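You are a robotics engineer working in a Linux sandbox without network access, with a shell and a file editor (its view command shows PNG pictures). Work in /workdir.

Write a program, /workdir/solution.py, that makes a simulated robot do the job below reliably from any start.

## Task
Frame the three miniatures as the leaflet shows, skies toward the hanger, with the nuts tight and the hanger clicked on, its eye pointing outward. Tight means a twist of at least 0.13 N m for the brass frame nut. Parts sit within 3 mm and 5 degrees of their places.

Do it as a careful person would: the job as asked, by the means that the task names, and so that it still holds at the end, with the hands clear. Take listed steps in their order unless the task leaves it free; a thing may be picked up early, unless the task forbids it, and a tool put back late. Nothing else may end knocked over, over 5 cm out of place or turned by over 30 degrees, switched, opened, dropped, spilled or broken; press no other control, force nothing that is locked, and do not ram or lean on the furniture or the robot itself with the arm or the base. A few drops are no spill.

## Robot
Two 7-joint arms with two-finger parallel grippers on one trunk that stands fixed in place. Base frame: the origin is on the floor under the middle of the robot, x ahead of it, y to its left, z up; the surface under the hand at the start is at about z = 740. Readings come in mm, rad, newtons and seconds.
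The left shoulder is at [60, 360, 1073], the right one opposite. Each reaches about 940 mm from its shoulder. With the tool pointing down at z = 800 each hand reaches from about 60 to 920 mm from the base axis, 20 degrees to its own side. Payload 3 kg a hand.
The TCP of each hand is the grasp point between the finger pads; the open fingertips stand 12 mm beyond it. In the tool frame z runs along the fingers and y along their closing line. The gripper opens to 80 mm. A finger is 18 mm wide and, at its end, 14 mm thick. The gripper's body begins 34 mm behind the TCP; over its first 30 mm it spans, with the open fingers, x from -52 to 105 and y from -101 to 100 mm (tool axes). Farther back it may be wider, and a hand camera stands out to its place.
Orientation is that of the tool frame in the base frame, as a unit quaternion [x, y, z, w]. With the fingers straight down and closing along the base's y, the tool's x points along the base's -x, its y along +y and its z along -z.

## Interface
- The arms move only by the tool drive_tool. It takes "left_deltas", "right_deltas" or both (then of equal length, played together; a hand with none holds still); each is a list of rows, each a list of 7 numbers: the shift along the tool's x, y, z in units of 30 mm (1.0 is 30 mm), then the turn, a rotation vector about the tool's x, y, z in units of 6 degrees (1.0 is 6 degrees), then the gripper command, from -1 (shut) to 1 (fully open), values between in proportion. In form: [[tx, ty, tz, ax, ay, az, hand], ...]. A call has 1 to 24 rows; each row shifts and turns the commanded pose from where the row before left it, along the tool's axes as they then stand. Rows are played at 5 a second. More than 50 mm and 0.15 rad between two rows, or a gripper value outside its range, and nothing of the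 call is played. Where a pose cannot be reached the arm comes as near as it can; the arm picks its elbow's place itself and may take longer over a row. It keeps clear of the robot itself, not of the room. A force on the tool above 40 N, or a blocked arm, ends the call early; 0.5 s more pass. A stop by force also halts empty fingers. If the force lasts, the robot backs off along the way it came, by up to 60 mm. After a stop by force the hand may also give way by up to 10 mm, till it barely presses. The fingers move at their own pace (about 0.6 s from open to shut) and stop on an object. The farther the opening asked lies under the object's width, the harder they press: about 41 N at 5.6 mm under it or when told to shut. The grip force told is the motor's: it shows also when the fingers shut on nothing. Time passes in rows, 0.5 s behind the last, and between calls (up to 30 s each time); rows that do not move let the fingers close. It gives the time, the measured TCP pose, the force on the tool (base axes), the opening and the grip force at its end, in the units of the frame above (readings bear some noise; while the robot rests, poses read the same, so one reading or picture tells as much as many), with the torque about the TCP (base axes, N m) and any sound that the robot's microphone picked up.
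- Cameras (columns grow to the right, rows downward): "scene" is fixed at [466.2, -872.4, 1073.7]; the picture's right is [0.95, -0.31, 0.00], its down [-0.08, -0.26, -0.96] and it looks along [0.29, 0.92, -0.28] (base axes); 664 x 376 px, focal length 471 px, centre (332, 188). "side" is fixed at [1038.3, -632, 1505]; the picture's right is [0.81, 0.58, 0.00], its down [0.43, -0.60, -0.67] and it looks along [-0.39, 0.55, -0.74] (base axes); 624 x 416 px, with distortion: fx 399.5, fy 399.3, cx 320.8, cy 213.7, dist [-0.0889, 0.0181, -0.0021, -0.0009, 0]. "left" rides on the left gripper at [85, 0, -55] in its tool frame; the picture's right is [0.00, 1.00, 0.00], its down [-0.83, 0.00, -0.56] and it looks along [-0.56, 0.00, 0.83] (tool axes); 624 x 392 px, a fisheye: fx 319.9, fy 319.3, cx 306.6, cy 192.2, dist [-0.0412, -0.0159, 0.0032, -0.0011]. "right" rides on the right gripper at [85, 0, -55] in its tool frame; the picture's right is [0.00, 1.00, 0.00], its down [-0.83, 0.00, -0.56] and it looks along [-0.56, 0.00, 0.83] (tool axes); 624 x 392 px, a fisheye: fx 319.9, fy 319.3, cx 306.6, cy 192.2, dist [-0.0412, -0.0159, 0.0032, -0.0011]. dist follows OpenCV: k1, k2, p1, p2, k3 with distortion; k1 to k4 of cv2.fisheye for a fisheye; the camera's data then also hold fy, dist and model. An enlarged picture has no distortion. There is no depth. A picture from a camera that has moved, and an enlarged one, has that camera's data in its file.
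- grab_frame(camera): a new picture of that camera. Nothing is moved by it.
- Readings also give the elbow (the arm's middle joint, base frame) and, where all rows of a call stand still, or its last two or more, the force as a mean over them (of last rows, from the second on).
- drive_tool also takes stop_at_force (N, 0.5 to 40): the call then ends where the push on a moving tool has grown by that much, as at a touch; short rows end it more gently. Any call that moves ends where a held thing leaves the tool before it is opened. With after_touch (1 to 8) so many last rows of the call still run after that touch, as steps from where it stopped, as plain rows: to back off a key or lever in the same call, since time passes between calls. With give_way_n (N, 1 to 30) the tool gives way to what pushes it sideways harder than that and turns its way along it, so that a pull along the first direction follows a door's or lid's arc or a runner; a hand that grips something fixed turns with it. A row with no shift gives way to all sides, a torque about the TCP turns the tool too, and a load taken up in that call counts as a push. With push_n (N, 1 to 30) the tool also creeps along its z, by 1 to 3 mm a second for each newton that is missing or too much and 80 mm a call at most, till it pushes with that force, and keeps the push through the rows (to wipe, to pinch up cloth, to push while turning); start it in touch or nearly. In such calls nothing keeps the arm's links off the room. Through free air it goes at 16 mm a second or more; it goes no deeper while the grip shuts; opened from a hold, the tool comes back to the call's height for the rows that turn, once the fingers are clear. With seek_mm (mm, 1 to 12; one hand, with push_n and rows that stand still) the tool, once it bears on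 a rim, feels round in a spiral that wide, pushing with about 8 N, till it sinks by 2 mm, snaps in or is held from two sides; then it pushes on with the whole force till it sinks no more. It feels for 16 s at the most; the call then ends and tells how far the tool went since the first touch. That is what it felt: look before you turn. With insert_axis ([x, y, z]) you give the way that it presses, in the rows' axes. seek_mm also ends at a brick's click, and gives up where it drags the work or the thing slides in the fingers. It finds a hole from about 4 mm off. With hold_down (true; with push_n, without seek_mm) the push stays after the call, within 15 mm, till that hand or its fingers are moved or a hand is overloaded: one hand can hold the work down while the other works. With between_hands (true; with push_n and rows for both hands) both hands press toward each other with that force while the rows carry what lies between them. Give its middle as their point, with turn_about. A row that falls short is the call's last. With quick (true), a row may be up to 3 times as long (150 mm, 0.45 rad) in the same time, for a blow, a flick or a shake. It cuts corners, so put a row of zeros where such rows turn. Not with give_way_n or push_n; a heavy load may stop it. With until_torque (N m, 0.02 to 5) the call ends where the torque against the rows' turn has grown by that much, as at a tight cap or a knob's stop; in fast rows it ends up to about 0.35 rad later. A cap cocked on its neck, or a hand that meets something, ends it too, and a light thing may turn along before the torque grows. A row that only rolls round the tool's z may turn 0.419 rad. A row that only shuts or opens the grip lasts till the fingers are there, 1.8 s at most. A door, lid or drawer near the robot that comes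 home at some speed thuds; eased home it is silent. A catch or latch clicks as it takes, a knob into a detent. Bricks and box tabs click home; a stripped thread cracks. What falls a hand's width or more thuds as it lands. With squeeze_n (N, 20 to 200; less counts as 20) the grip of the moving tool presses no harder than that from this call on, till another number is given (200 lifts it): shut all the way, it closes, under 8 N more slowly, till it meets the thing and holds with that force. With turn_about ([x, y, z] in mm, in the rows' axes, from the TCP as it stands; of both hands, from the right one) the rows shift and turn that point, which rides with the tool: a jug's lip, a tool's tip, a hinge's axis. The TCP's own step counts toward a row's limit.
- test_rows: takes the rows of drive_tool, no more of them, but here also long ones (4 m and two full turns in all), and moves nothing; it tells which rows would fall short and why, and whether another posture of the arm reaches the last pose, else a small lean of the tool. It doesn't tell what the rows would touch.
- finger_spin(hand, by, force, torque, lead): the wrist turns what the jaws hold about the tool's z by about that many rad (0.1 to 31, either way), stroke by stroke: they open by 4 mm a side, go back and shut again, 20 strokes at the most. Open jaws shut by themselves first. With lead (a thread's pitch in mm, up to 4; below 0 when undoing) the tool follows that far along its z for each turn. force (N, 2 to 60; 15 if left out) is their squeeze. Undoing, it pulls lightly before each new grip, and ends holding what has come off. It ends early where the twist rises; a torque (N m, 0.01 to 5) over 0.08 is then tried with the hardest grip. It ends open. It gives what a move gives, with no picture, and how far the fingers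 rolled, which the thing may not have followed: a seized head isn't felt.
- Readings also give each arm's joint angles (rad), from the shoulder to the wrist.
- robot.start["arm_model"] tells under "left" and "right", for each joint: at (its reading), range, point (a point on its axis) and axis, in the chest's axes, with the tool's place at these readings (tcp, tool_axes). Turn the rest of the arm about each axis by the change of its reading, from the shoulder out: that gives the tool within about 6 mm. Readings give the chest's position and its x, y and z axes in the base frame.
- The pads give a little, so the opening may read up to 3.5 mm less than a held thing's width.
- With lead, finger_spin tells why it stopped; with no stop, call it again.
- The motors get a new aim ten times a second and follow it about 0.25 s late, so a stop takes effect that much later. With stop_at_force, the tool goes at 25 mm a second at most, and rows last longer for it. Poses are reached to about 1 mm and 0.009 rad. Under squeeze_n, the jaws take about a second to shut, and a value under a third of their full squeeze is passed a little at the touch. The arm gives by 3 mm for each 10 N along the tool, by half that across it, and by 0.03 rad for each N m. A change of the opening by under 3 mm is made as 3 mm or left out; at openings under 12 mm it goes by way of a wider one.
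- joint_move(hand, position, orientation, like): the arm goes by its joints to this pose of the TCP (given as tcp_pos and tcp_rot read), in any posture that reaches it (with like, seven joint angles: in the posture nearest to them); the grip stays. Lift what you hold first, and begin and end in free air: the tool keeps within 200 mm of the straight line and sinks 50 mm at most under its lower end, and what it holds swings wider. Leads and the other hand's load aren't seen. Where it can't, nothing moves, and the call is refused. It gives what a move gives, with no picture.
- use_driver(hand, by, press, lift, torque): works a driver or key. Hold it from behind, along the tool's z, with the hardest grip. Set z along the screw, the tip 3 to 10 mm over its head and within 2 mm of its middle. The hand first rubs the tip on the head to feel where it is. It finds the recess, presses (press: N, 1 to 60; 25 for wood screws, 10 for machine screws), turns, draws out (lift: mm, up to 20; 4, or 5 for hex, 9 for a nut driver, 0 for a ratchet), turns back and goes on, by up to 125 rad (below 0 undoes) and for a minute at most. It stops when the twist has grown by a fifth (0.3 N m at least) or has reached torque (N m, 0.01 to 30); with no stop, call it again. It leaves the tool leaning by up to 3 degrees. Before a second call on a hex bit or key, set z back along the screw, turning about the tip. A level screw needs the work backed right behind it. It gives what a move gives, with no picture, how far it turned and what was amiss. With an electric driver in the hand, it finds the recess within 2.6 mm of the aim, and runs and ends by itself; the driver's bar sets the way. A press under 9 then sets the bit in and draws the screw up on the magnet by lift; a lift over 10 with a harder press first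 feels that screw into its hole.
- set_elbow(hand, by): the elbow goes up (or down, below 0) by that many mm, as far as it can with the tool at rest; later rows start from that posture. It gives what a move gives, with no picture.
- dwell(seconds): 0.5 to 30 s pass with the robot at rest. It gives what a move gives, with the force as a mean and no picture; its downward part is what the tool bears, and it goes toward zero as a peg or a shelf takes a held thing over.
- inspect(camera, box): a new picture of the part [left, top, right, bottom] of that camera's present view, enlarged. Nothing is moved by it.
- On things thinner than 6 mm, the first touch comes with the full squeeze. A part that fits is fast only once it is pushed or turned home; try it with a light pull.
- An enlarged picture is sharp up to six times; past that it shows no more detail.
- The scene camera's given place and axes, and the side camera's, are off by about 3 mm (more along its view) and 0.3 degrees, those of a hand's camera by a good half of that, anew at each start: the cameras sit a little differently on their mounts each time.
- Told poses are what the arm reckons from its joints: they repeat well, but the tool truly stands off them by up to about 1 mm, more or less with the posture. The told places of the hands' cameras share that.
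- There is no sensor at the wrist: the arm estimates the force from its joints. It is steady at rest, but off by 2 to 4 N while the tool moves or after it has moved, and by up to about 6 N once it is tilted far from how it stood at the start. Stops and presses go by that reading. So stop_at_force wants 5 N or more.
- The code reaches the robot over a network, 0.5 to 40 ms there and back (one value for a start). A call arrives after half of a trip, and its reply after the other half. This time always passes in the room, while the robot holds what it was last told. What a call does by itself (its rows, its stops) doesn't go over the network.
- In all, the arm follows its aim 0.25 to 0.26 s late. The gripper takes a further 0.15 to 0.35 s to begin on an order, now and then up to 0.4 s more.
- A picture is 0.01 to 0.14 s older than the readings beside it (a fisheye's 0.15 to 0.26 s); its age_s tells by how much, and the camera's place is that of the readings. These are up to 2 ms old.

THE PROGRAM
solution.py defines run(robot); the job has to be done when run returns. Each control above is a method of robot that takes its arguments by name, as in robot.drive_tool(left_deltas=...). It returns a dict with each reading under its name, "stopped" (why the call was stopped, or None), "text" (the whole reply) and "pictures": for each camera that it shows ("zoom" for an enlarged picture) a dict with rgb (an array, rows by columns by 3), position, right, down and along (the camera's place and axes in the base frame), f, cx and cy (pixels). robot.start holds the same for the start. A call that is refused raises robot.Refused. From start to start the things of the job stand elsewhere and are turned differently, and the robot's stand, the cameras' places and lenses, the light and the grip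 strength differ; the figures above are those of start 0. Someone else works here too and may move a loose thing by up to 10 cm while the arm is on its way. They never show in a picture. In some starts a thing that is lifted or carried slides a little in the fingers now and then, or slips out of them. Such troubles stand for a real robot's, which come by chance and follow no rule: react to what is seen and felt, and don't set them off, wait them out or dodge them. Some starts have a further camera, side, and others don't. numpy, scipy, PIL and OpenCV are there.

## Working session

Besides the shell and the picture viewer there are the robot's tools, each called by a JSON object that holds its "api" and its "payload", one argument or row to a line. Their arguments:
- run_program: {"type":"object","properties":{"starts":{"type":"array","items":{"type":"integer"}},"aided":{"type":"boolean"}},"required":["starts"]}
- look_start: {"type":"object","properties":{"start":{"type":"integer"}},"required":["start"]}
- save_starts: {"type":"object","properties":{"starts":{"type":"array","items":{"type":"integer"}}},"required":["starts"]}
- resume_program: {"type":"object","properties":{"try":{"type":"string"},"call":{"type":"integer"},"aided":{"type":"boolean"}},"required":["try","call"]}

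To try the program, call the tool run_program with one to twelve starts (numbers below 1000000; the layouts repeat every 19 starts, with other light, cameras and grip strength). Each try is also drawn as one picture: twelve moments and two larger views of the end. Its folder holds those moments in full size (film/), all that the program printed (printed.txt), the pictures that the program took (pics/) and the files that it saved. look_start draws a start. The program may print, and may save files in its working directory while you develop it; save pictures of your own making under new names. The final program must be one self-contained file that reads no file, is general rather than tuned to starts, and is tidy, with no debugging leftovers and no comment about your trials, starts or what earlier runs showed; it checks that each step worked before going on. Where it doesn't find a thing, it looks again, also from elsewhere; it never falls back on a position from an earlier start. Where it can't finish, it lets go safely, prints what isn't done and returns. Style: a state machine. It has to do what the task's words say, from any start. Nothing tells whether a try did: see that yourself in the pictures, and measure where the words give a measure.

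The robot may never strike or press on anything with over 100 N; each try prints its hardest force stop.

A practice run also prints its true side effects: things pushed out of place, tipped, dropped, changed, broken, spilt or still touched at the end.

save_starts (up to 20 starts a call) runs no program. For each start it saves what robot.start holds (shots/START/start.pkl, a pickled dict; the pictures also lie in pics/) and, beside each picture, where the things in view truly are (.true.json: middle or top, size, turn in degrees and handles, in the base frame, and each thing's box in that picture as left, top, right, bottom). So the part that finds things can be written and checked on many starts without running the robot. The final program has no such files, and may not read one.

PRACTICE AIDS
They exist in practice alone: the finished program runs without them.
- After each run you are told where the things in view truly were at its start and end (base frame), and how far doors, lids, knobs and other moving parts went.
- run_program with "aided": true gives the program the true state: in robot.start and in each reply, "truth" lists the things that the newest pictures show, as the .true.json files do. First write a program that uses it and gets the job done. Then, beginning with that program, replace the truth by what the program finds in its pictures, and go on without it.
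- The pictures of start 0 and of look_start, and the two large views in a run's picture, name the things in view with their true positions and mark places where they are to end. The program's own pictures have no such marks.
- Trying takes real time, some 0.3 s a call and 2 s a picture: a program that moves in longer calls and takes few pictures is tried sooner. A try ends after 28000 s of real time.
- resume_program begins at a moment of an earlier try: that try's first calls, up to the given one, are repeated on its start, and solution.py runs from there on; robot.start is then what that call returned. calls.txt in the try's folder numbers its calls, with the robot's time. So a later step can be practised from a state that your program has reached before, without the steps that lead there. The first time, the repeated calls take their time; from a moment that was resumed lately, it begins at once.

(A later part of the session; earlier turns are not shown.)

```bash
cd /workdir; cat src/d_finding.py
```

```text
# ------------------------------------------------------------------ finding things

HEADINGS = 12  # the ways in which an edge may run in a picture


@dataclass(eq=False)
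class Thing:
    kind: Kind
    pose: np.ndarray
    eye: np.ndarray = None  # where it was seen from, if its distance from there is uncertain
    astray: bool = False    # whether it fell or was pushed there

    @property
    def middle(self):
        return moved(self.pose, self.kind.shape.bounds(0).mean(axis=0))


def some_of(weights, count):
    """So many indices, evenly spread according to the weights."""
    return np.searchsorted(np.cumsum(weights), (np.arange(count) + 0.5) * np.sum(weights) / count)


def haze_of(view, rgb):
    """How a pane changes the colours that are seen through it."""
    red, blue, brightness = view.table_tint
    glass = np.exp(brightness / 0.3 + np.array([red + 0.22, 0.17, blue + 0.28]))
    return np.sqrt(0.62 * rgb ** 2 + 0.38 * np.float32(glass) ** 2) - rgb


def agreement(seen, expected):
    """1 where two changes of colour are the same, -1 where they are opposite."""
    return 2 * (seen * expected).sum(axis=-1) / ((seen * seen + expected * expected).sum(axis=-1) + 10)


def note_table_tints(views):
    """Find the table's tint in each view of one camera; its hue is the commonest one."""
    points = grid(np.arange(450, 900, 6.0), np.arange(-450, 650, 6.0), TABLE).reshape(-1, 3)
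    tints = [tint_of(view.colours(points[view.shows(points)])) for view in views]
    counts, *bins = np.histogram2d(*np.concatenate(tints)[:, :2].T, bins=100, range=[(-1, 1)] * 2)
    peak = np.unravel_index(cv2.GaussianBlur(counts, (0, 0), 2).argmax(), counts.shape)
    hue = [bins[k][peak[k]] + 0.01 for k in (0, 1)]
    for view, tint in zip(views, tints):
        misses = np.hypot(*(tint[:, :2] - hue).T)
        view.table_tint = np.median(tint[misses < misses.min() + 0.08], axis=0)


class TopView:
    """The table as seen from straight above, each part of it from the nearest view."""
    PITCH = 1.5
    points = grid(np.arange(250, 1080, PITCH), np.arange(-720, 870, PITCH), TABLE + 14)

    def __init__(self, views):
        self.views = views
        size = self.points.shape[:2]
        self.source, nearest = np.full(size, -1), np.full(size, 550.0)
        self.tints, self.edges, self.haze = (np.zeros((*size, depth), np.float32) for depth in (3, 2, 2))
        for index, view in enumerate(views):
            pixels = view.project(self.points)
            margin = np.minimum(pixels, view.size - pixels).min(axis=2)
            distance = np.linalg.norm(self.points[..., :2] - view.eye[:2], axis=2) + 5 * np.maximum(0, 50 - margin)
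            best = distance < nearest
            best[best] = view.shows(self.points[best])
            rgb = sample(view.image, pixels)
            nearest[best], self.source[best] = distance[best], index
            self.tints[best] = tint_of(cv2.blur(rgb, (3, 3))[best]) - view.table_tint
            self.edges[best], self.haze[best] = (layer[best] for layer in self.edge_fields(view, rgb))
        bare = (np.linalg.norm(self.tints[..., :2], axis=2) < 0.13) & (self.source >= 0)
        self.bare = cv2.morphologyEx(np.uint8(bare), cv2.MORPH_OPEN, np.ones((7, 7)))
        between = np.maximum.accumulate(self.bare) & np.maximum.accumulate(self.bare[::-1])[::-1]
        self.on_table = (cv2.dilate(between, np.ones((21, 1))) > 0) & (self.source >= 0) & (self.points[..., 0] < 1020)

    @classmethod
    def cells(cls, points):
        cells = np.round((points - cls.points[0, 0])[:, :2] / cls.PITCH)
        return tuple(np.clip(cells, 0, np.subtract(cls.points.shape[:2], 1)).T.astype(np.int32))

    @staticmethod
    def edge_fields(view, rgb):
        """Edges as vectors about 1 long: all of them, at twice the angle at which they run, and
        those that glass would make, running with the glass to their left."""
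        dx, dy = (cv2.Sobel(rgb, -1, *order, scale=1 / 8) for order in ((0, 1), (1, 0)))
        haze = haze_of(view, rgb) / 3
        hazy = np.dstack([(dy * haze).sum(axis=2), -(dx * haze).sum(axis=2)])
        hazy *= 2 / (dx * dx + dy * dy + haze * haze + 0.5).sum(axis=2, keepdims=True)
        dx, dy = dx / (rgb + 20), dy / (rgb + 20)
        doubled = np.dstack([(dy * dy - dx * dx).sum(axis=2), -2 * (dx * dy).sum(axis=2)])
        return doubled / (dx * dx + dy * dy + 0.02 ** 2).sum(axis=2, keepdims=True), hazy

    def matches(self, kind):
        """The places where the outline and the colours of that kind of thing show, the clearest first."""
        shape, stride = kind.shape, 1 if kind.radius < 60 else 2
        pitch, count = self.PITCH * stride, 50 * stride
        on_top = some_of((shape.tangents[:, 2] == 0) & (shape.points[:, 2] > 1)
                         & ~hidden(shape.points, (0, 0, 1e5), np.eye(4), shape.solids, -0.2), count)
        marks = [*(point for point, _ in kind.swatches), *shape.points[on_top]]
        edges, fold = (self.haze, 1) if kind is PANE else (self.edges, 2)
        edges = 100 * cv2.GaussianBlur(edges, (0, 0), 0.7 * stride)[::stride, ::stride]
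        border, (rows, columns, _) = int(kind.radius / pitch) + 2, edges.shape
        layers = [np.pad(np.int16(edges @ (np.cos(angle), np.sin(angle))), border)
                  for angle in np.radians(np.arange(0, 360, 10 * fold))]
        colours = [np.pad(np.int16(40 * count / len(kind.swatches) * cv2.blur(likeness, (3, 3))), border)
                   for likeness in likenesses(self.tints[::stride, ::stride], kind)]
        best, best_yaw = np.zeros((rows, columns), np.int16), np.zeros((rows, columns))
        for yaw in np.arange(0, max(kind.period, 1), np.degrees(1.7 * pitch / kind.radius)):
            cells = np.round(moved(turn(z=yaw), marks)[:, :2] / pitch).astype(int) + border
            headings = np.degrees(np.arctan2(shape.tangents[on_top, 1], shape.tangents[on_top, 0])) + yaw
            score = np.zeros_like(best)
            for (row, column), layer in zip(cells, colours + [layers[round(h / 10) % len(layers)] for h in headings]):
                score += layer[row:row + rows, column:column + columns]
            best_yaw[score > best] = yaw
            best = np.maximum(best, score)
        points, source, on_table = (a[::stride, ::stride] for a in (self.points, self.source, self.on_table))
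        peaks = (best == cv2.dilate(best, np.ones((9, 9)))) & (best > 25 * count) & on_table
        for cell in sorted(map(tuple, np.argwhere(peaks)), key=lambda cell: -best[cell]):
            view = self.views[source[cell]]
            pose = lying(*points[cell], best_yaw[cell]) @ shift(z=-shape.points[on_top, 2].max())
            yield view, at_height(pose, view.eye, max(pose[2, 3], TABLE))

    def sightings(self, kind, count, known, doubted):
        """What may be things of that kind, as (merit, thing); it goes on till so many are sure."""
        found = []
        for view, guess in itertools.islice(self.matches(kind), 100):
            sure = [thing for merit, thing in found if merit > 0.88]
            if len(sure) >= count or len(found) > count + 12:
                break
            if unlikeness(view, kind, guess) > 1.5 or is_known(kind, guess, [*known, *sure]):
                continue
            freedom = (3, 3, kind.radius / 20, 0, 0, kind.swing)
            fit = find_pose(view, kind.shape, guess, (3, 3, 0, 0, 0, kind.swing), freedom)
            thing = Thing(kind, fit.pose, view.eye)
            alone = self.bare[self.cells(moved(fit.pose, corners(kind.shape.bounds(5))))].mean() ** 3
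            merit = fit.support - 0.4 * unlikeness(view, kind, fit.pose) ** 2 + 0.2 * alone
            found.append((merit - 0.3 * count_near(thing, doubted), thing))
        return found

    def find(self, wanted, known=(), doubted=()):
        """The likeliest things of the wanted kinds, other than the known ones."""
        found, sightings = [], []
        for kind in dict.fromkeys(wanted):
            sightings += self.sightings(kind, wanted.count(kind), known, doubted)
        for merit, thing in sorted(sightings, key=lambda sighting: -sighting[0]):
            is_missing = sum(other.kind is thing.kind for other in found) < wanted.count(thing.kind)
            if merit > 0.2 and is_missing and not is_known(thing.kind, thing.pose, [*known, *found]):
                found.append(thing)
                thing.merit = merit  # DEV
        return found

    def rack_under(self, flats):
        """The rack, on which the flat parts lie three by three."""
        middle = np.median([thing.middle for thing in flats], axis=0)
        guess = lying(*middle[:2], TABLE, np.median([wrapped(yaw_of(thing.pose), 180) for thing in flats]))
        view = self.views[self.source[self.cells(middle[None])][0]]
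        fit = find_pose(view, RACK.shape, guess, (12, 12, 0, 0, 0, 4), (5, 5, 0.1, 0, 0, 1))
        log("rack", fit.support, fit.pose[:3, 3], yaw_of(fit.pose), (fit.pose - guess)[:2, 3], yaw_of(guess))  # DEV
        return Thing(RACK, fit.pose)


def count_near(thing, others):
    return sum(other.kind is thing.kind and apart(other.pose, thing.pose) < 15 for other in others)


def at_height(pose, eye, z):
    """The pose, slid to that height along the line of sight."""
    ray = pose[:3, 3] - eye
    return shift(*ray * (z - pose[2, 3]) / ray[2]) @ pose


def is_known(kind, pose, things):
    """Whether one of the things lies in that place, and might be mistaken for that kind."""
    for thing in things:
        offset = np.abs(inverse(thing.pose) @ pose)[:2, 3]
        if thing.kind is kind or (kind, thing.kind) == (BAR, RAIL):
            if (offset < 0.8 * thing.kind.shape.bounds(0)[1, :2]).all():
                return True
        elif abs(thing.kind.radius - kind.radius) < 20 and offset.max() < 10:
            return True
    return False


def is_among(thing, others):
    """Whether a thing is only another sighting of one of the others."""
    for other in others:
        surveyed = other.eye is not None
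        if other.kind is thing.kind or (surveyed and other.kind in FLATS and thing.kind in FLATS):
            offset = np.abs(other.middle - thing.middle) @ (1, 1, 0.3)
            askew = np.linalg.norm(np.cross(other.pose[:3, 0], thing.pose[:3, 0])) * bool(thing.kind.period)
            if offset + askew * thing.kind.radius < (15 if surveyed or thing.kind not in FLATS else 5):
                return True
    return False


def tint_miss(seen, tint):
    return np.linalg.norm(seen[..., :len(tint)] - tint, axis=-1) / (0.07 + 0.3 * np.hypot(*tint[:2]))


def likenesses(tints, kind):
    """For each of the kind's swatches, how much the tints look like it."""
    return [np.exp(-0.5 * tint_miss(tints, tint) ** 2) for _, tint in kind.swatches]


def haziness(view, pose):
    """The share of a pane's rim across which the colours change as glass changes them."""
    rim, inward = PANE.shape.points, np.cross((0, 0, 1), PANE.shape.tangents) * (1.2 + 2 / view.scale_at(pose[:3, 3]))
    inside, outside = (view.colours(moved(pose, rim + step)) for step in (inward, -inward))
    seen, expected, shown = inside - outside, haze_of(view, outside), view.shows(moved(pose, rim - inward))
    hazy = (agreement(seen, expected) > 0.5) & (np.ptp(seen - expected, axis=1) < 18)
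    return (hazy & shown).sum() / (shown.sum() + 1)


def unlikeness(view, kind, pose):
    """How far the colours at that pose are from those of that kind; under 1 they agree."""
    if kind is PANE:  # glass lets no stark contrast through
        face = grid(np.arange(-36, 36, 0.7), np.arange(-24, 24, 0.7), 3.0)
        rgb, near = sample(view.image, view.project(moved(pose, face))) + 5, np.ones((7, 7))
        least, usual = np.percentile(cv2.erode(rgb.min(axis=2), near) / cv2.dilate(rgb.max(axis=2), near), (1.5, 50))
        return max(0, 0.8 - haziness(view, pose)) + max(0, 0.8 - usual) + 14 * max(0, 0.42 - least)
    patch = grid(*[np.linspace(-0.1, 0.1, 5) * min(kind.radius, 35)] * 2, 0.0).reshape(-1, 3)
    patches = [(moved(pose, patch + point), tint) for point, tint in kind.swatches]
    return np.mean([tint_miss(np.median(tint_of(view.colours(points)), axis=0) - view.table_tint, tint)
                    for points, tint in patches if view.shows(points).mean() > 0.5] or 1)


def heading_of(dx, dy, count=HEADINGS):
    return np.rint(np.arctan2(dy, dx) * (HEADINGS / np.pi)).astype(int) % count


class Backdrop:
    """What the known things account for: the room that they fill, and their edges in a view."""

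    def __init__(self, view, things, leaflet):
        self.view, self.things = view, things
        points = np.concatenate([moved(thing.pose, thing.kind.skin) for thing in things])
        self.tops = np.maximum(self.relief(points), RACK_TOP)
        self.floor = cv2.erode(self.relief(np.r_[points, leaflet]), np.ones((15, 15)))

    @staticmethod
    def relief(points):
        heights = np.full(TopView.points.shape[:2], TABLE)
        np.maximum.at(heights, TopView.cells(points), points[:, 2])
        return cv2.dilate(heights, np.ones((9, 9)))

    def edges(self):
        """For each heading, the pixels where a known edge runs that way."""
        view, edges = self.view, np.zeros((HEADINGS, *self.view.size[::-1]), np.uint8)
        for thing in self.things:
            spans = np.multiply((7, 7, 0, 0, 0, thing.kind.swing), 0.3 if thing.eye is None else 1)
            fit = find_pose(view, thing.kind.shape, thing.pose, spans, (2, 2, 2, 0.5, 0.5, thing.kind.swing))
            scale = view.scale_at(thing.middle)
            for u, v, across, along in fit.marks if fit.support > 0.5 else ():
                ends = [np.int32((u + way * along + 0.5, v - way * across + 0.5)) for way in (-2 * scale, 2 * scale)]
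                for heading in heading_of(along, -across) + np.array([-1, 0, 1]):
                    cv2.line(edges[heading % HEADINGS], *ends, 1, max(4, int(1.3 * scale)))
        return edges

    def merit(self, kind, fit):
        """The fit's merit, less what speaks against it: it sinks into things, floats, or has no edges of its own."""
        points = moved(fit.pose, kind.skin)
        cells, leeway = TopView.cells(points), 2 + 2 / self.view.scale_at(points[0]) + 40 / kind.radius
        misplaced = max(np.percentile(self.floor[cells] - points[:, 2], 98), (points[:, 2] - self.tops[cells]).min())
        u, v, across, along = fit.marks.T
        known = self.edges[heading_of(along, -across), np.int32(v + 0.5), np.int32(u + 0.5)].sum() / (len(u) + 1)
        borrowed = max(0, known - 0.45) + (0.4 - haziness(self.view, fit.pose) if kind is PANE else 0)
        self.last = misplaced - leeway, haziness(self.view, fit.pose) if kind is PANE else known  # DEV
        return merit_of(self.view, kind, fit) - 0.04 * max(0, misplaced - leeway) - 0.35 * borrowed


class Search:
    """Looks for a thing that may lie anyhow: poses are drawn at random, and the likeliest are
    bettered in small steps until their edges lie on those of the picture."""
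    POINTS = 36

    def __init__(self, backdrop, kind, centre, radius):
        self.backdrop, self.view, self.kind, self.centre, self.radius = backdrop, backdrop.view, kind, centre, radius
        self.random = np.random.default_rng(0)
        self.tops = cv2.dilate(backdrop.tops, np.ones((int(kind.radius),) * 2))
        shape, (low, high) = kind.shape, kind.shape.bounds(0)
        self.middle, self.half = (low + high) / 2, (high - low) / 2
        self.sights = Rotation.random(150, 0).apply((0, 0, 1))
        chosen = []
        for sight in self.sights:
            seen = facing(shape, self.middle + 300 * sight)
            chosen.append(some_of(balanced(np.cross(shape.tangents, sight) * seen[:, None]), self.POINTS))
        patches = np.reshape([point for point, _ in kind.swatches], (-1, 3))
        self.points = np.float32([(np.r_[shape.points[some], patches] - self.middle).T for some in chosen])
        self.tangents = np.float32([shape.tangents[some].T for some in chosen])

    def edge_distances(self, length):
        """For each heading, how far the pixels are from an edge of that length that runs that way: from
        any such edge, and from one that no known thing accounts for. A pane's edges run round it."""
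        x, y = np.meshgrid(*[np.arange(-length // 2, length // 2 + 1)] * 2)
        image, strengths, hazes = self.view.image, [], []
        for angle in np.arange(HEADINGS) * np.pi / HEADINGS:
            cos, sin = np.float32([np.cos(angle), np.sin(angle)])
            line = np.exp(-(x * sin - y * cos) ** 2 - (x * x + y * y) * 4 / length ** 2)
            slope = cv2.filter2D(self.view.slopes[0] * sin - self.view.slopes[1] * cos, -1, line / line.sum())
            strengths.append(np.linalg.norm(slope / (image + 20), axis=2))
            hazes.append(agreement(3.5 * slope, haze_of(self.view, image)))
        edges, known = strengths > 0.75 * cv2.dilate(np.max(strengths, axis=0), np.ones((3, 3))), self.backdrop.edges
        if self.kind is PANE:
            edges, known = np.concatenate([edges & (np.multiply(hazes, side) > 0.6) for side in (1, -1)]), np.r_[known, known]
        else:
            edges &= np.greater(strengths, 0.02)
        return np.minimum([[cv2.distanceTransform(np.uint8(layer), cv2.DIST_L2, 3) for layer in layers]
                           for layers in (~edges, ~edges | known)], 999)

    def scores(self, nearness, likeness, turns, places):
        """How well the poses, given in the camera's axes, lie on the maps of edges and colours."""
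        lens, (width, height) = self.view.picture, self.view.size
        turns, places = np.float32(turns), np.float32(places)
        sights = (np.einsum("nij,ni->nj", turns, -places) @ np.float32(self.sights.T)).argmax(axis=1)
        points = turns @ self.points[sights] + places[..., None]
        (x, y, z), (dx, dy, dz) = points.swapaxes(0, 1), (turns @ self.tangents[sights]).swapaxes(0, 1)
        x, y, count = x / z, y / z, self.POINTS
        headings = heading_of(dx - x[:, :count] * dz, dy - y[:, :count] * dz, len(nearness))
        columns = np.clip(x * lens["f"] + lens["cx"], 0, width - 1).astype(int)
        rows = np.clip(y * lens["f"] + lens["cy"], 0, height - 1).astype(int)
        edges = nearness[headings, rows[:, :count], columns[:, :count]].mean(axis=1)
        colours = sum(like[rows[:, k], columns[:, k]] / len(likeness) for k, like in enumerate(likeness, count))
        return edges + 0.4 * colours - self.doubts(turns, places, points[..., ::6])

    def doubts(self, turns, places, points):
        """How much speaks against poses: that they sink into things, float, or are seen edge on."""
        up, faces = self.view.pose[2, :3], self.half.min() / self.half
        points, middles = moved(self.view.pose, points.swapaxes(1, 2).reshape(-1, 3)), moved(self.view.pose, places)
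        sunk = (self.backdrop.floor[TopView.cells(points)] - points[:, 2]).reshape(len(turns), -1).max(axis=1)
        lowest = middles[:, 2] - np.abs(up @ turns) @ self.half
        misplaced = np.max([sunk, TABLE - lowest, lowest - self.tops[TopView.cells(middles)]], axis=0)
        area = np.abs(np.einsum("nij,ni->nj", turns, places)) @ faces / np.linalg.norm(places, axis=1)
        return 0.03 * np.maximum(0, misplaced - 4) + (area < 0.45)

    def draw(self, count):
        """Random poses on the table or on what lies there, in the camera's axes."""
        shares = self.random.uniform(-1, 1, (count, 6))
        shares[:, 1:4] *= self.random.choice([0, 0.5, 1, 1], (count, 3))
        turns = Rotation.from_euler("ZYX", shares[:, :3] * (180, *self.kind.tumble[::-1]), degrees=True).as_matrix()
        places = self.centre + self.radius * shares[:, :2:-1]
        floor, tops = (heights[TopView.cells(places)] for heights in (self.backdrop.floor, self.tops))
        places[:, 2] = np.maximum(floor + self.half.min(), TABLE + np.abs(turns[:, 2]) @ self.half)
        places[:, 2] += np.minimum(tops - floor, 25) * np.abs(shares[:, 3])
        back = inverse(self.view.pose)
        return back[:3, :3] @ turns, moved(back, places)

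    def vary(self, turns, places, step):
        levers = np.maximum(np.sqrt(self.half @ self.half - self.half ** 2), 15)
        turned = Rotation.from_rotvec(self.random.normal(size=places.shape) * step / levers).as_matrix()
        depth = self.random.normal(size=(len(places), 1)) * step * min(0.006, 0.4 / self.kind.radius)
        return turns @ turned, places * (1 + depth) + self.random.normal(size=places.shape) * step / 2

    def poses(self):
        """The likeliest poses within the radius of the centre, with their scores."""
        scale, coarse = self.view.scale_at(self.centre), min(5, self.kind.radius / 5)
        distances = self.edge_distances(2 * int(scale * coarse))
        colours = likenesses(tint_of(self.view.image) - self.view.table_tint, self.kind)
        turns, places = self.draw(int(np.clip(600 * (self.radius / coarse) ** 2, 8e4, 8e5)))
        for blur, count in zip(np.geomspace(coarse, 0.7, 4), (1500, 500, 150, 40)):
            anywhere, unknown = np.exp(-0.5 * (distances / np.float32(blur * scale)) ** 2)
            nearness = np.float32([near - 0.5 * cv2.blur(near, (int(8 * blur * scale),) * 2)
                                   for near in np.maximum(0.5 * anywhere, unknown)])
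            nearness[:, [0, -1]] = nearness[..., [0, -1]] = 0.1
            maps = nearness, [cv2.blur(like, (int(blur * scale) + 1,) * 2) for like in colours]
            scores = np.concatenate([self.scores(*maps, turns[k:k + 5000], places[k:k + 5000])
                                     for k in range(0, len(turns), 5000)])
            best = self.distinct(turns, places, scores)[:count]
            turns, places, scores = turns[best], places[best], scores[best]
            for step in np.geomspace(blur, blur / 4, 60):
                new_turns, new_places = self.vary(turns, places, step)
                new_scores = self.scores(*maps, new_turns, new_places)
                better = new_scores > scores
                turns[better], places[better] = new_turns[better], new_places[better]
                scores[better] = new_scores[better]
        for index in self.distinct(turns, places, scores):
            pose = shift(*places[index])
            pose[:3, :3] = turns[index]
            yield self.view.pose @ pose @ shift(*-self.middle), scores[index]

    def distinct(self, turns, places, scores):
        """The indices of the poses from the best down, less those that are much like a better one."""
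        order = np.argsort(-scores)[:20000]
        cells = np.c_[20 * places[order, :2] / places[order, 2:], turns[order, :, 2]] * 21 / np.sqrt(self.radius)
        return order[np.sort(np.unique(np.rint(cells), axis=0, return_index=True)[1])]


def merit_of(view, kind, fit):
    """How well edges and colours bear out a fit; 1 at the most."""
    shown = view.shows(moved(fit.pose, kind.shape.points)).mean()
    return fit.support * min(1, 0.35 + shown) - 0.25 * max(0, unlikeness(view, kind, fit.pose) - 0.7)


def sightings(backdrop, kind, centre, radius, seats=()):
    """Things that lie anyhow within the radius of the centre, or in a seat, as (merit, pose), the likeliest first."""
    found = []
    for pose, score in [*Search(backdrop, kind, centre, radius).poses(), *((seat, 0.5) for seat in seats)]:
        fit = fit_pose(backdrop.view, kind.shape, pose, (2, 2, 2, 4, 4, kind.swing))
        found.append((score, backdrop.merit(kind, fit), fit.pose))
    return [sighting[1:] for sighting in sorted(found, key=lambda sighting: -sum(sighting[:2]))]


def examine(backdrop, thing):
    """How surely a close view shows the thing, and its pose; it may lie on something, or lean on it."""
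    view, kind = backdrop.view, thing.kind
    eye = view.eye if thing.eye is None else thing.eye

    def guesses():
        spans = (7, 7, 5, 0, 0, 1.2 * kind.swing)
        yield from ((thing.pose @ turn(z=yaw), spans) for yaw in range(0, 360, 45 if kind is HANGER else 360))
        yield from ((at_height(thing.pose, eye, z), spans) for z in (TABLE + 2, RACK_TOP))
        yield from ((pose, (2, 2, 5, 0, 0, 0)) for _, pose in sightings(backdrop, kind, thing.middle, 25)[:6])

    best, pose = 0, thing.pose
    for guess, spans in guesses():
        fit = find_pose(view, kind.shape, guess, spans, (3, 3, 2, 3, 3, kind.swing))
        merit = merit_of(view, kind, fit)
        if thing.astray or merit < kind.sure:
            merit = backdrop.merit(kind, fit)
        if merit > best + 0.03 and not is_among(Thing(kind, fit.pose), backdrop.things):
            best, pose = merit, fit.pose
        if best > kind.sure + 0.1 * thing.astray:
            break
    log("examine", kind.name, best, (inverse(thing.pose) @ pose)[:3, 3], pose[:3, 3], tip_of(pose))  # DEV
    if kind.radius * np.radians(tip_of(pose)) < 1.2:
        pose = fit_pose(view, kind.shape, levelled(pose), (1, 1, 1, 0, 0, kind.swing)).pose
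    alike = [pose @ turn(z=yaw) for yaw in range(0, 360, kind.period or 1)]
    return best, min(alike, key=lambda pose: np.linalg.norm(pose - thing.pose))
```

```bash
cd /workdir; cat src/c_fitting.py; cat dev/x.py; cat dev/sh.py; cat dev/lg.sh; ls runs | tail -30
```

```text
# ------------------------------------------------------------------ pictures

def fisheye_pixels(rays, lens):
    """Where rays, given in the camera's axes, fall in a fisheye picture."""
    sideways = np.hypot(rays[..., 0], rays[..., 1]) + 1e-9
    angle = np.arctan2(sideways, rays[..., 2])
    radius = angle * np.polyval([*lens["dist"][::-1], 1.0], np.minimum(angle, 1.2) ** 2)
    flat = rays[..., :2] * (radius / sideways)[..., None]
    return flat * (lens["f"], lens["fy"]) + (lens["cx"], lens["cy"])


def camera_pose(picture):
    pose = np.eye(4)
    pose[:3] = np.c_[picture["right"], picture["down"], picture["along"], picture["position"]]
    return pose


def sample(image, pixels):
    """The image's values at a two-dimensional array of pixel positions."""
    return cv2.remap(image, pixels.astype(np.float32), None, cv2.INTER_LINEAR,
                     borderMode=cv2.BORDER_REPLICATE)


def tint_of(rgb):
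    """Red and blue against green, which light and shade leave much the same, then the brightness."""
    return np.log(rgb + 8.0) @ np.float32([[1, 0, 0], [-1, -1, 0.3], [0, 1, 0]])


class View:
    """A picture with its camera, and the things known to stand in its way as (pose, boxes)."""

    def __init__(self, picture, pose, blockers=(), table_tint=None):
        self.picture, self.pose, self.blockers, self.table_tint = picture, pose, list(blockers), table_tint
        self.eye = pose[:3, 3]
        self.image = cv2.GaussianBlur(picture["rgb"].astype(np.float32), (0, 0), 0.8)
        self.size = np.array(self.image.shape[1::-1])
        self.slopes = [cv2.Sobel(self.image, -1, *order, scale=1 / 8) for order in ((1, 0), (0, 1))]

    def project(self, points):
        rays, lens = moved(inverse(self.pose), points), self.picture
        if lens.get("model") == "fisheye":
            return fisheye_pixels(rays, lens) - 0.5
        flat = rays[..., :2] / np.maximum(rays[..., 2:], 1e-3)
        return flat * lens["f"] + (lens["cx"] - 0.5, lens["cy"] - 0.5)

    def scale_at(self, point):
        """Pixels to a mm."""
        return self.picture["f"] / np.linalg.norm(point - self.eye)

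    def colours(self, points):
        return sample(self.image, self.project(points)[None])[0]

    def shows(self, points):
        pixels = self.project(points)
        seen = ((pixels > 3) & (pixels < self.size - 4)).all(axis=1)
        rays = points - self.eye
        seen &= rays @ self.pose[:3, 2] > 0.58 * np.linalg.norm(rays, axis=1)
        for pose, solids in self.blockers:
            seen[seen] = ~hidden(points[seen], self.eye, pose, solids, 0.0)
        return seen


# ------------------------------------------------------------------ fitting edges

@dataclass
class Fit:
    pose: np.ndarray
    support: float     # the share of the visible edges that the picture bears out
    marks: np.ndarray  # the pixel and the normal of each edge point that it bears out


def nudge(step):
    return shift(*step[:3]) @ turn(*step[3:])


def facing(shape, eye):
    """Which of a shape's edge points can be seen from an eye given in its own axes."""
    sight = (eye - shape.points)[:, :2]
    seen = np.abs((sight * shape.outward).sum(axis=1)) <= np.sin(np.radians(5)) * np.hypot(*sight.T)
    seen[seen] = ~hidden(shape.points[seen], eye, np.eye(4), shape.solids, -0.02)
    return seen


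def balanced(normals):
    """Weights for edge points, such that edges count alike whichever way they run."""
    inertia = normals.T @ normals + 0.1 * np.eye(normals.shape[1])
    return (normals @ np.linalg.inv(inertia) * normals).sum(axis=1) / 2


def visible_edges(view, shape, pose):
    seen = facing(shape, moved(inverse(pose), view.eye))
    seen[seen] = view.shows(moved(pose, shape.points[seen]))
    return seen


def edge_geometry(view, shape, pose, chosen):
    """Pixels and normals of edge points, and how the pixels move with a nudge of the pose."""
    points = shape.points[chosen]
    pixels = view.project(moved(pose, points))
    along = view.project(moved(pose, points + 0.1 * shape.tangents[chosen])) - pixels
    normals = along[:, ::-1] * (1, -1) / (np.linalg.norm(along, axis=1, keepdims=True) + 1e-9)
    motion = [(view.project(moved(pose @ nudge(step), points)) - pixels) * 100 for step in np.eye(6) / 100]
    return pixels, normals, np.stack(motion, axis=-1)


def edge_offsets(view, pixels, normals, reach):
    """How far along each normal the likeliest edge lies, and how sure that edge is (0 to 1)."""
    steps = np.arange(-reach - 1, reach + 1.1, 0.5)
    line = pixels[:, None] + steps[:, None] * normals[:, None]
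    tangents = normals[:, ::-1] * (1, -1)
    slopes = [np.mean([sample(slope, line + aside * tangents[:, None]) for aside in (-3, -1, 1, 3)], axis=0)
              for slope in view.slopes]
    strength, slant = (np.linalg.norm(np.einsum("kpsc,pk->psc", slopes, way), axis=2) for way in (normals, tangents))
    before, peak, after = strength[:, :-2], strength[:, 1:-1], strength[:, 2:]
    merit = np.sqrt(peak) * np.exp(-0.5 * (steps[1:-1] / reach) ** 2) * ((peak >= before) & (peak > after))
    rows, best = np.arange(len(pixels)), merit.argmax(axis=1)
    before, peak, after = before[rows, best], peak[rows, best], after[rows, best]
    between = 0.25 * (after - before) / np.maximum(2 * peak - before - after, 1e-6)
    sure = np.clip((peak - 1.7 * slant[rows, best + 1] - 0.2) / 1.2, 0, 1) * (merit[rows, best] > 0)
    return steps[best + 1] + np.clip(between, -0.5, 0.5), sure


def search_poses(view, shape, pose, spans, count):
    """The poses, within the spans of a nudge, whose edges lie best on those of the picture."""
    chosen = np.flatnonzero(visible_edges(view, shape, pose))
    if len(chosen) < 8:
        return [pose]
    pixels, normals, motion = edge_geometry(view, shape, pose, chosen[::1 + len(chosen) // 200])
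    travel = np.sqrt((motion ** 2).sum(axis=1).mean(axis=0)) * spans
    pitch = 1.5
    while np.prod(2 * np.round(travel / pitch) + 1) > 8000:
        pitch *= 1.15
    counts = np.round(travel / pitch).astype(int)
    axes = [np.arange(-n, n + 1) * span / max(n, 1) for n, span in zip(counts, spans)]
    steps = np.stack(np.meshgrid(*axes, indexing="ij"), axis=-1).reshape(-1, 6)
    at = (pixels + np.tensordot(steps, motion, (1, 2))).astype(np.float32)
    slope = sum(sample(cv2.GaussianBlur(view.slopes[k], (0, 0), pitch / 2), at)
                * normals[:, k, None].astype(np.float32) for k in (0, 1))
    strength = np.linalg.norm(slope, axis=2)
    remoteness = ((steps / np.maximum(spans, 1e-6)) ** 2).sum(axis=1)
    score = (strength / (strength + 2.5)).mean(axis=1) - 0.01 * remoteness
    found = []
    for _ in range(count):
        best = np.argmax(score)
        found.append(pose @ nudge(steps[best]))
        score[np.abs(at[:, ::8] - at[best, ::8]).max(axis=(1, 2)) < 3 * pitch] = -1
    return found


def fit_pose(view, shape, pose, freedom, reach=3.5):
    """Pull the shape's edges onto those of the picture; freedom is how far each of the six
    coordinates of a nudge is expected to be off."""
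    stiffness = np.diag(1 / np.maximum(freedom, 1e-3) ** 2)
    step = np.zeros(6)
    for within in (reach, reach, 0.6 * reach, 2.0, 2.0):
        now = pose @ nudge(step)
        chosen = visible_edges(view, shape, now)
        if chosen.sum() < 8:
            return Fit(pose, 0.0, np.zeros((0, 4)))
        pixels, normals, motion = edge_geometry(view, shape, now, chosen)
        offsets, sure = edge_offsets(view, pixels, normals, within)
        effect = np.einsum("pk,pkj->pj", normals, motion)
        change = np.zeros(6)
        for tolerance in np.linspace(1.5 * within, 0.6 * within, 5):
            misses = offsets - effect @ change
            weights = sure * np.clip(1 - (misses / tolerance) ** 2, 0, 1) ** 2
            information = effect.T @ (effect * weights[:, None]) + stiffness
            change = np.linalg.solve(information, effect.T @ (weights * offsets) - stiffness @ step)
        step = step + change
    borne_out = sure * (np.abs(offsets - effect @ change) < 0.9)
    return Fit(pose @ nudge(step), float(balanced(normals) @ borne_out), np.c_[pixels, normals][borne_out > 0.5])


def find_pose(view, shape, guess, spans, freedom):
    """The best fit at the guess or within the spans round it."""
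    best = fit_pose(view, shape, guess, freedom)
    for rough in search_poses(view, shape, guess, np.array(spans, float), 4):
        if best.support > 0.93:
            break
        for fine in search_poses(view, shape, rough, np.divide(spans, 4), 2):
            fit = fit_pose(view, shape, fine, freedom)
            if fit.support > best.support + 0.02:
                best = fit
    return best
import sys,pickle,glob,time,functools,os; sys.path.insert(0,'/workdir/dev')
for f in sorted(glob.glob('/workdir/src/*.py')): exec(compile(open(f).read(),f,'exec'))
from mo import montage
def log(*a): print(*[round(float(x),2) if isinstance(x,float) else x for x in a])
np.set_printoptions(precision=2,suppress=True,linewidth=170)
_w=open('/workdir/dev/w.py').read(); exec(_w[_w.index('def L(f)'):_w.index('def bundle')])
@functools.cache
def corr(run,hand):
    p=L(f'{run}/fin80_{hand}' if run.startswith('006') else f'{run}/fin{hand}')
    v=View(p,p['mount']); sh=finger_shape(p['gap'])
    P=search_pose(v,sh,np.eye(4),[6,6,6,0,0,0]); P=search_pose(v,sh,P,[1,1,1,0,0,0]); f=fit_pose(v,sh,P,[2,2,2,.2,.2,.2],4)
    assert f.support>.7,(run,hand,f.support)
    return inverse(p['mount'])@inverse(f.pose)@p['mount']
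def V(n):
    p=L(n); return View(p,camera_pose(p)@corr(n.split('/')[0],p['hand']),[(p['tool'],hand_blockers(p['gap']))])
def bundle(make,par,free,obs,iters=4,prior=1.0,reach=3.0):
    p0=dict(par)
    for it in range(iters):
        sh=make(par); A=np.eye(len(free))/prior**2; b=-A@np.array([par[k]-p0[k] for k in free]); sup=[]; D=[]
        for k in free:
            d=make({**par,k:par[k]+1e-3}).points
            D.append(d if d.shape==sh.points.shape else 2*sh.points-make({**par,k:par[k]-1e-3}).points)
        for o in obs:
            v,pose,fr=o[:3]; f=fit_pose(v,sh,pose,fr,reach); sup.append(f.support); o[3:]=[f]
            ch=visible_edges(v,sh,f.pose); px,n,m=edge_geometry(v,sh,f.pose,ch); off,s=edge_offsets(v,px,n,reach)
            Jp=np.einsum('pk,pkj->pj',n,m); Jg=np.stack([((v.project(moved(f.pose,d[ch]))-px)*n).sum(1)*1e3 for d in D],1)
            w=s*np.clip(1-(off/(reach*1.2 if it<iters-2 else reach*.7))**2,0,1)**2
            H=Jp.T@(Jp*w[:,None])+np.diag(1/np.maximum(fr,1e-3)**2); C=Jp.T@(Jg*w[:,None])
            A+=Jg.T@(Jg*w[:,None])-C.T@np.linalg.solve(H,C); b+=Jg.T@(w*off)
        for k,x in zip(free,np.linalg.solve(A,b)): par[k]+=float(x)
    print({k:round(par[k],2) for k in free},'support',np.mean(sup).round(2),np.min(sup).round(2))
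    return make(par)
def near_truth(v,name):
    c=[t for t in v.picture['truth'] if t['name'].endswith(name)]; tcp=v.picture['tool'][:3,3]
    t=min(c,key=lambda t:np.hypot(*(t['centre']-tcp)[:2]))
    P=lying(*t['centre'][:2],t['foot_top_z'][0],t['yaw']+90*(name!='rail'))
    return P@shift(-15) if name=='back' else P
R7=[f'007_start{s}' for s in (15,34,53,72)]; R8=[f'008_start{s}' for s in (15,34,53)]; R6=[f'006_start{s}' for s in S10]
def search_pose(v,sh,P,spans): return search_poses(v,sh,P,np.array(spans,float),1)[0]
def survey_views(r):
    out=[]
    for h in ('left','right'):
        vs=[V(f'{r}/sv_{h}{i}') for i in range(4)]; note_table_tints(vs)
        out+=vs
    return out
def true_things(T):
    out=[]
    for t in T:
        k=[k for k in KINDS if k.name.split()[0] in t['name'].split()[0:1] and 'mini' in k.name or t['name'].endswith(k.name) or (t['name']=='frame back' and k is FRAME)][0]
        out.append(Thing(k,lying(*t['centre'][:2],t['foot_top_z'][0],t['yaw']+90*(k is not RAIL))@shift(-15*(k is FRAME)),None))
    return out
def top_image(top,things=()):
    im=np.zeros((*top.source.shape,3),np.uint8)
    for i,v in enumerate(top.views): m=top.source==i; im[m]=sample(v.picture['rgb'],v.project(top.points))[m]
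    for t in things:
        q=moved(t.pose,t.kind.shape.points); q=t.eye+(q-t.eye)*((754-t.eye[2])/(q[:,2:]-t.eye[2]))
        for a,b in np.round((q[::3,:2]-top.points[0,0,:2])/1.5).astype(int):
            if 0<=a<im.shape[0] and 0<=b<im.shape[1]: im[a,b]=(255,0,255)
    return im[::-1,::-1,::-1].copy()
_w=open('/workdir/dev/wrap.py').read(); exec(_w[_w.index('def kind_named'):_w.index('def log(')]+_w[_w.index('def restore'):_w.index('_picture =')])
def W(run,n):
    p=pickle.load(open(f'/workdir/runs/{run}/ck/{n:04d}.view','rb')); p['rgb']=cv2.imdecode(p['jpg'],1)
    return View(p,camera_pose(p)@p['error'],[(p['tool'],hand_blockers(p['gap']))],p['tint'])
def views(run): return sorted(int(f[-9:-5]) for f in glob.glob(f'/workdir/runs/{run}/ck/*.view'))
def states(run):
    S=[l.split()[:2] for l in open(f'/workdir/runs/{run}/log.txt') if l[0].isdigit()]; vs=views(run)
    return [(int(n),s,[v for v in vs if int(n)<v<=int(m)],f'{int(m):04d}_{t}') for (n,s),(m,t) in zip(S,S[1:])]
def JOB(run,n,s=None): return restore(f'/workdir/runs/{run}/ck/{n:04d}_{s}.pkl' if s else f'/workdir/runs/{run}/ck/{n}.pkl')
def raw(v): return v.picture['rgb'][...,::-1].copy()
def drops(runs):
    out=[]
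    for r in runs:
        for l in open(f'/workdir/runs/{r}/log.txt'):
            if 'DROP' in l: n,ns,P=eval(l.split('DROP')[1]); out.append((r,kind_named(n),ns,np.array(P)))
    return out
R17=[os.path.basename(d) for d in sorted(glob.glob('/workdir/runs/017_*'))]
def marks(v,shape,f):
    im=raw(v)
    for p in v.project(moved(f.pose,shape.points[visible_edges(v,shape,f.pose)])): cv2.circle(im,(int(p[0]+.5),int(p[1]+.5)),1,(0,0,255),-1)
    for p in f.marks: cv2.circle(im,(int(p[0]+.5),int(p[1]+.5)),1,(0,255,0),-1)
    return im
def before(r,n):
    S=states(r); i=[k for k,s in enumerate(S) if n in s[2]][0]; return JOB(r,S[i-1][3])
@functools.cache
def rack_of(r):
    f=f'/tmp/rack_{r}.npy'
    if not os.path.exists(f):
        st=[s for s in states(r) if s[1]=='survey'][0]; vs=[W(r,n) for n in st[2]]; note_table_tints(vs[:4]); note_table_tints(vs[4:])
        np.save(f,TopView(vs).rack_under([t for t in JOB(r,st[3]).scene.loose if t.kind in FLATS]).pose)
    return Thing(RACK,np.load(f))
def PJ(r,n):
    j=JOB(r,n,'plan')
    if not getattr(j.scene,'rack',None): j.scene.rack=rack_of(r)
    if not hasattr(j.scene,'doubted'): j.scene.doubted=[]
    return j
R19=[os.path.basename(d) for d in sorted(glob.glob('/workdir/runs/019_*'))]
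exec(open('/workdir/dev/x.py').read())
# sh.py run:n ... : last view before state n with the astray things drawn
ims=[]
for a in sys.argv[1:]:
    r,n=a.split(':'); r=r.replace('s','_start'); n=int(n)
    f=sorted(glob.glob(f'/workdir/runs/{r}/ck/{n:04d}_*.pkl'),key=os.path.getmtime)
    f=[x for x in f if 'recover' not in x and 'seek' not in x] or f
    j=restore(f[0]); v=W(r,max(x for x in views(r) if x<=n)); im=raw(v)
    for t in j.scene.loose:
        if t.astray:
            for p in v.project(moved(t.pose,t.kind.shape.points))[::2]: cv2.circle(im,(int(p[0]),int(p[1])),1,(255,0,255),-1)
            print(a,t.kind.name,(inverse(j.scene.frame.pose)@t.pose)[:3,3],'mid',t.middle,'tip',round(tip_of(t.pose)),'roll',round(roll_of(t.pose)),'yaw',round(yaw_of(t.pose)),[(x['centre'],x['tilt']) for x in v.picture.get('truth') or [] if np.hypot(*(x['centre']-t.middle)[:2])<30 and t.kind.name.split()[0] in x['name']])
    cv2.putText(im,a,(5,25),0,.9,(0,255,255),2); ims.append(im)
montage(ims,min(4,len(ims)),450)
#!/bin/bash
# lg.sh run from to : compact log
awk -v a=${2:-0} -v b=${3:-9999} '/^[0-9]/{n=$1; if(n>=a&&n<=b) printf "\n%s %s%s", $1,$2,$3; next} n>=a&&n<=b{gsub(/ +/," "); gsub(/\[ /,"["); gsub(/ \]/,"]"); printf " |%s", substr($0,1,'${4:-170}')}' /workdir/runs/$1/log.txt | grep '|'
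017_start16
017_start20
017_start24
017_start3
017_start4
017_start5
017_start8
018_start4
019_start11
019_start12
019_start14
019_start21
019_start23
019_start45
019_start51
019_start54
019_start6
019_start8
020_start22
020_start25
020_start27
020_start28
020_start29
020_start30
020_start31
020_start32
020_start33
020_start35
020_start36
020_start40
```

```bash
cd /workdir; for r in 35 40; do echo "== $r"; grep -n "SETBACK\|INJECT" runs/020_start$r/log.txt | head -8; done; grep -h "wring" runs/020_start*/log.txt | awk '{printf "%s/%s/%s ", $2,$3,$4}' | head -c 2500; echo; grep -h "spin " runs/020_start22/log.txt | head -12 | cut -c1-200
```

```text
== 35
285:   SETBACK the fingers landed on something beside the rail
390:   SETBACK the nut did not come tight
743:   SETBACK the work makes no headway
1154:   SETBACK the work makes no headway
1565:   SETBACK the work makes no headway
1976:   SETBACK the work makes no headway
2305:   SETBACK no hand can get at the nut
2313:   SETBACK the nut is not where it was seen
== 40
391:   SETBACK the nut did not come tight
744:   SETBACK the work makes no headway
1181:   SETBACK the work makes no headway
1216:   SETBACK no hand can get at the nut
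1356:   SETBACK the work makes no headway
1767:   SETBACK the work makes no headway
1778:   SETBACK the nut slipped out of the fingers
1794:   SETBACK the frame is not where it was seen
0.25/20/0.08 0.35/11/0.25 0.34/5/0.29 0.33/9/0.22 0.28/20/0.11 0.22/20/0.09 0.42/16/0.25 0.21/20/0.09 0.32/20/0.09 0.32/20/0.15 0.36/7/0.22 0.36/5/0.3 0.29/20/0.12 0.33/4/0.26 0.3/20/0.11 0.31/20/0.17 0.34/7/0.25 0.37/4/0.34 0.33/10/0.24 0.41/3/0.41 0.32/20/0.13 0.35/10/0.16 0.14/20/-0.01 0.21/20/0.02 0.31/20/0.11 0.2/20/0.01 0.16/20/0.02 0.18/20/-0.0 0.13/20/-0.03 0.09/20/-0.08 0.1/20/-0.01 0.22/20/0.02 0.34/5/0.27 0.31/20/0.1 0.35/12/0.22 0.3/20/0.11 0.33/10/0.2 0.24/20/0.12 0.13/20/-0.07 0.08/20/-0.08 0.08/20/-0.09 0.03/20/-0.07 0.03/20/-0.09 0.19/20/-0.01 0.33/5/0.28 0.26/20/0.15 0.36/10/0.23 0.34/3/0.34 0.12/20/0.01 0.07/20/-0.04 0.1/20/-0.02 0.14/20/-0.01 0.13/20/-0.01 0.22/20/0.07 0.22/20/0.1 
   spin 5.4 : 18.326 strokes: 7
   spin 2.1 : 19.007 strokes: 7
   spin 1.3 : 5.306 strokes: 8
   spin 3.94 : 18.675 strokes: 7
   spin -0.96 : 19.007 strokes: 7
   spin 0.84 : 0.541 strokes: 2 stopped: the twist at the wrist rose to the torque asked for
   spin 3.31 : 18.5 strokes: 7
   spin 1.01 : 19.007 strokes: 7
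   spin 3.91 : 4.59 strokes: 8
   spin 3.68 : 18.326 strokes: 7
   spin 0.88 : 19.007 strokes: 7
   spin 3.08 : 6.702 strokes: 8
```

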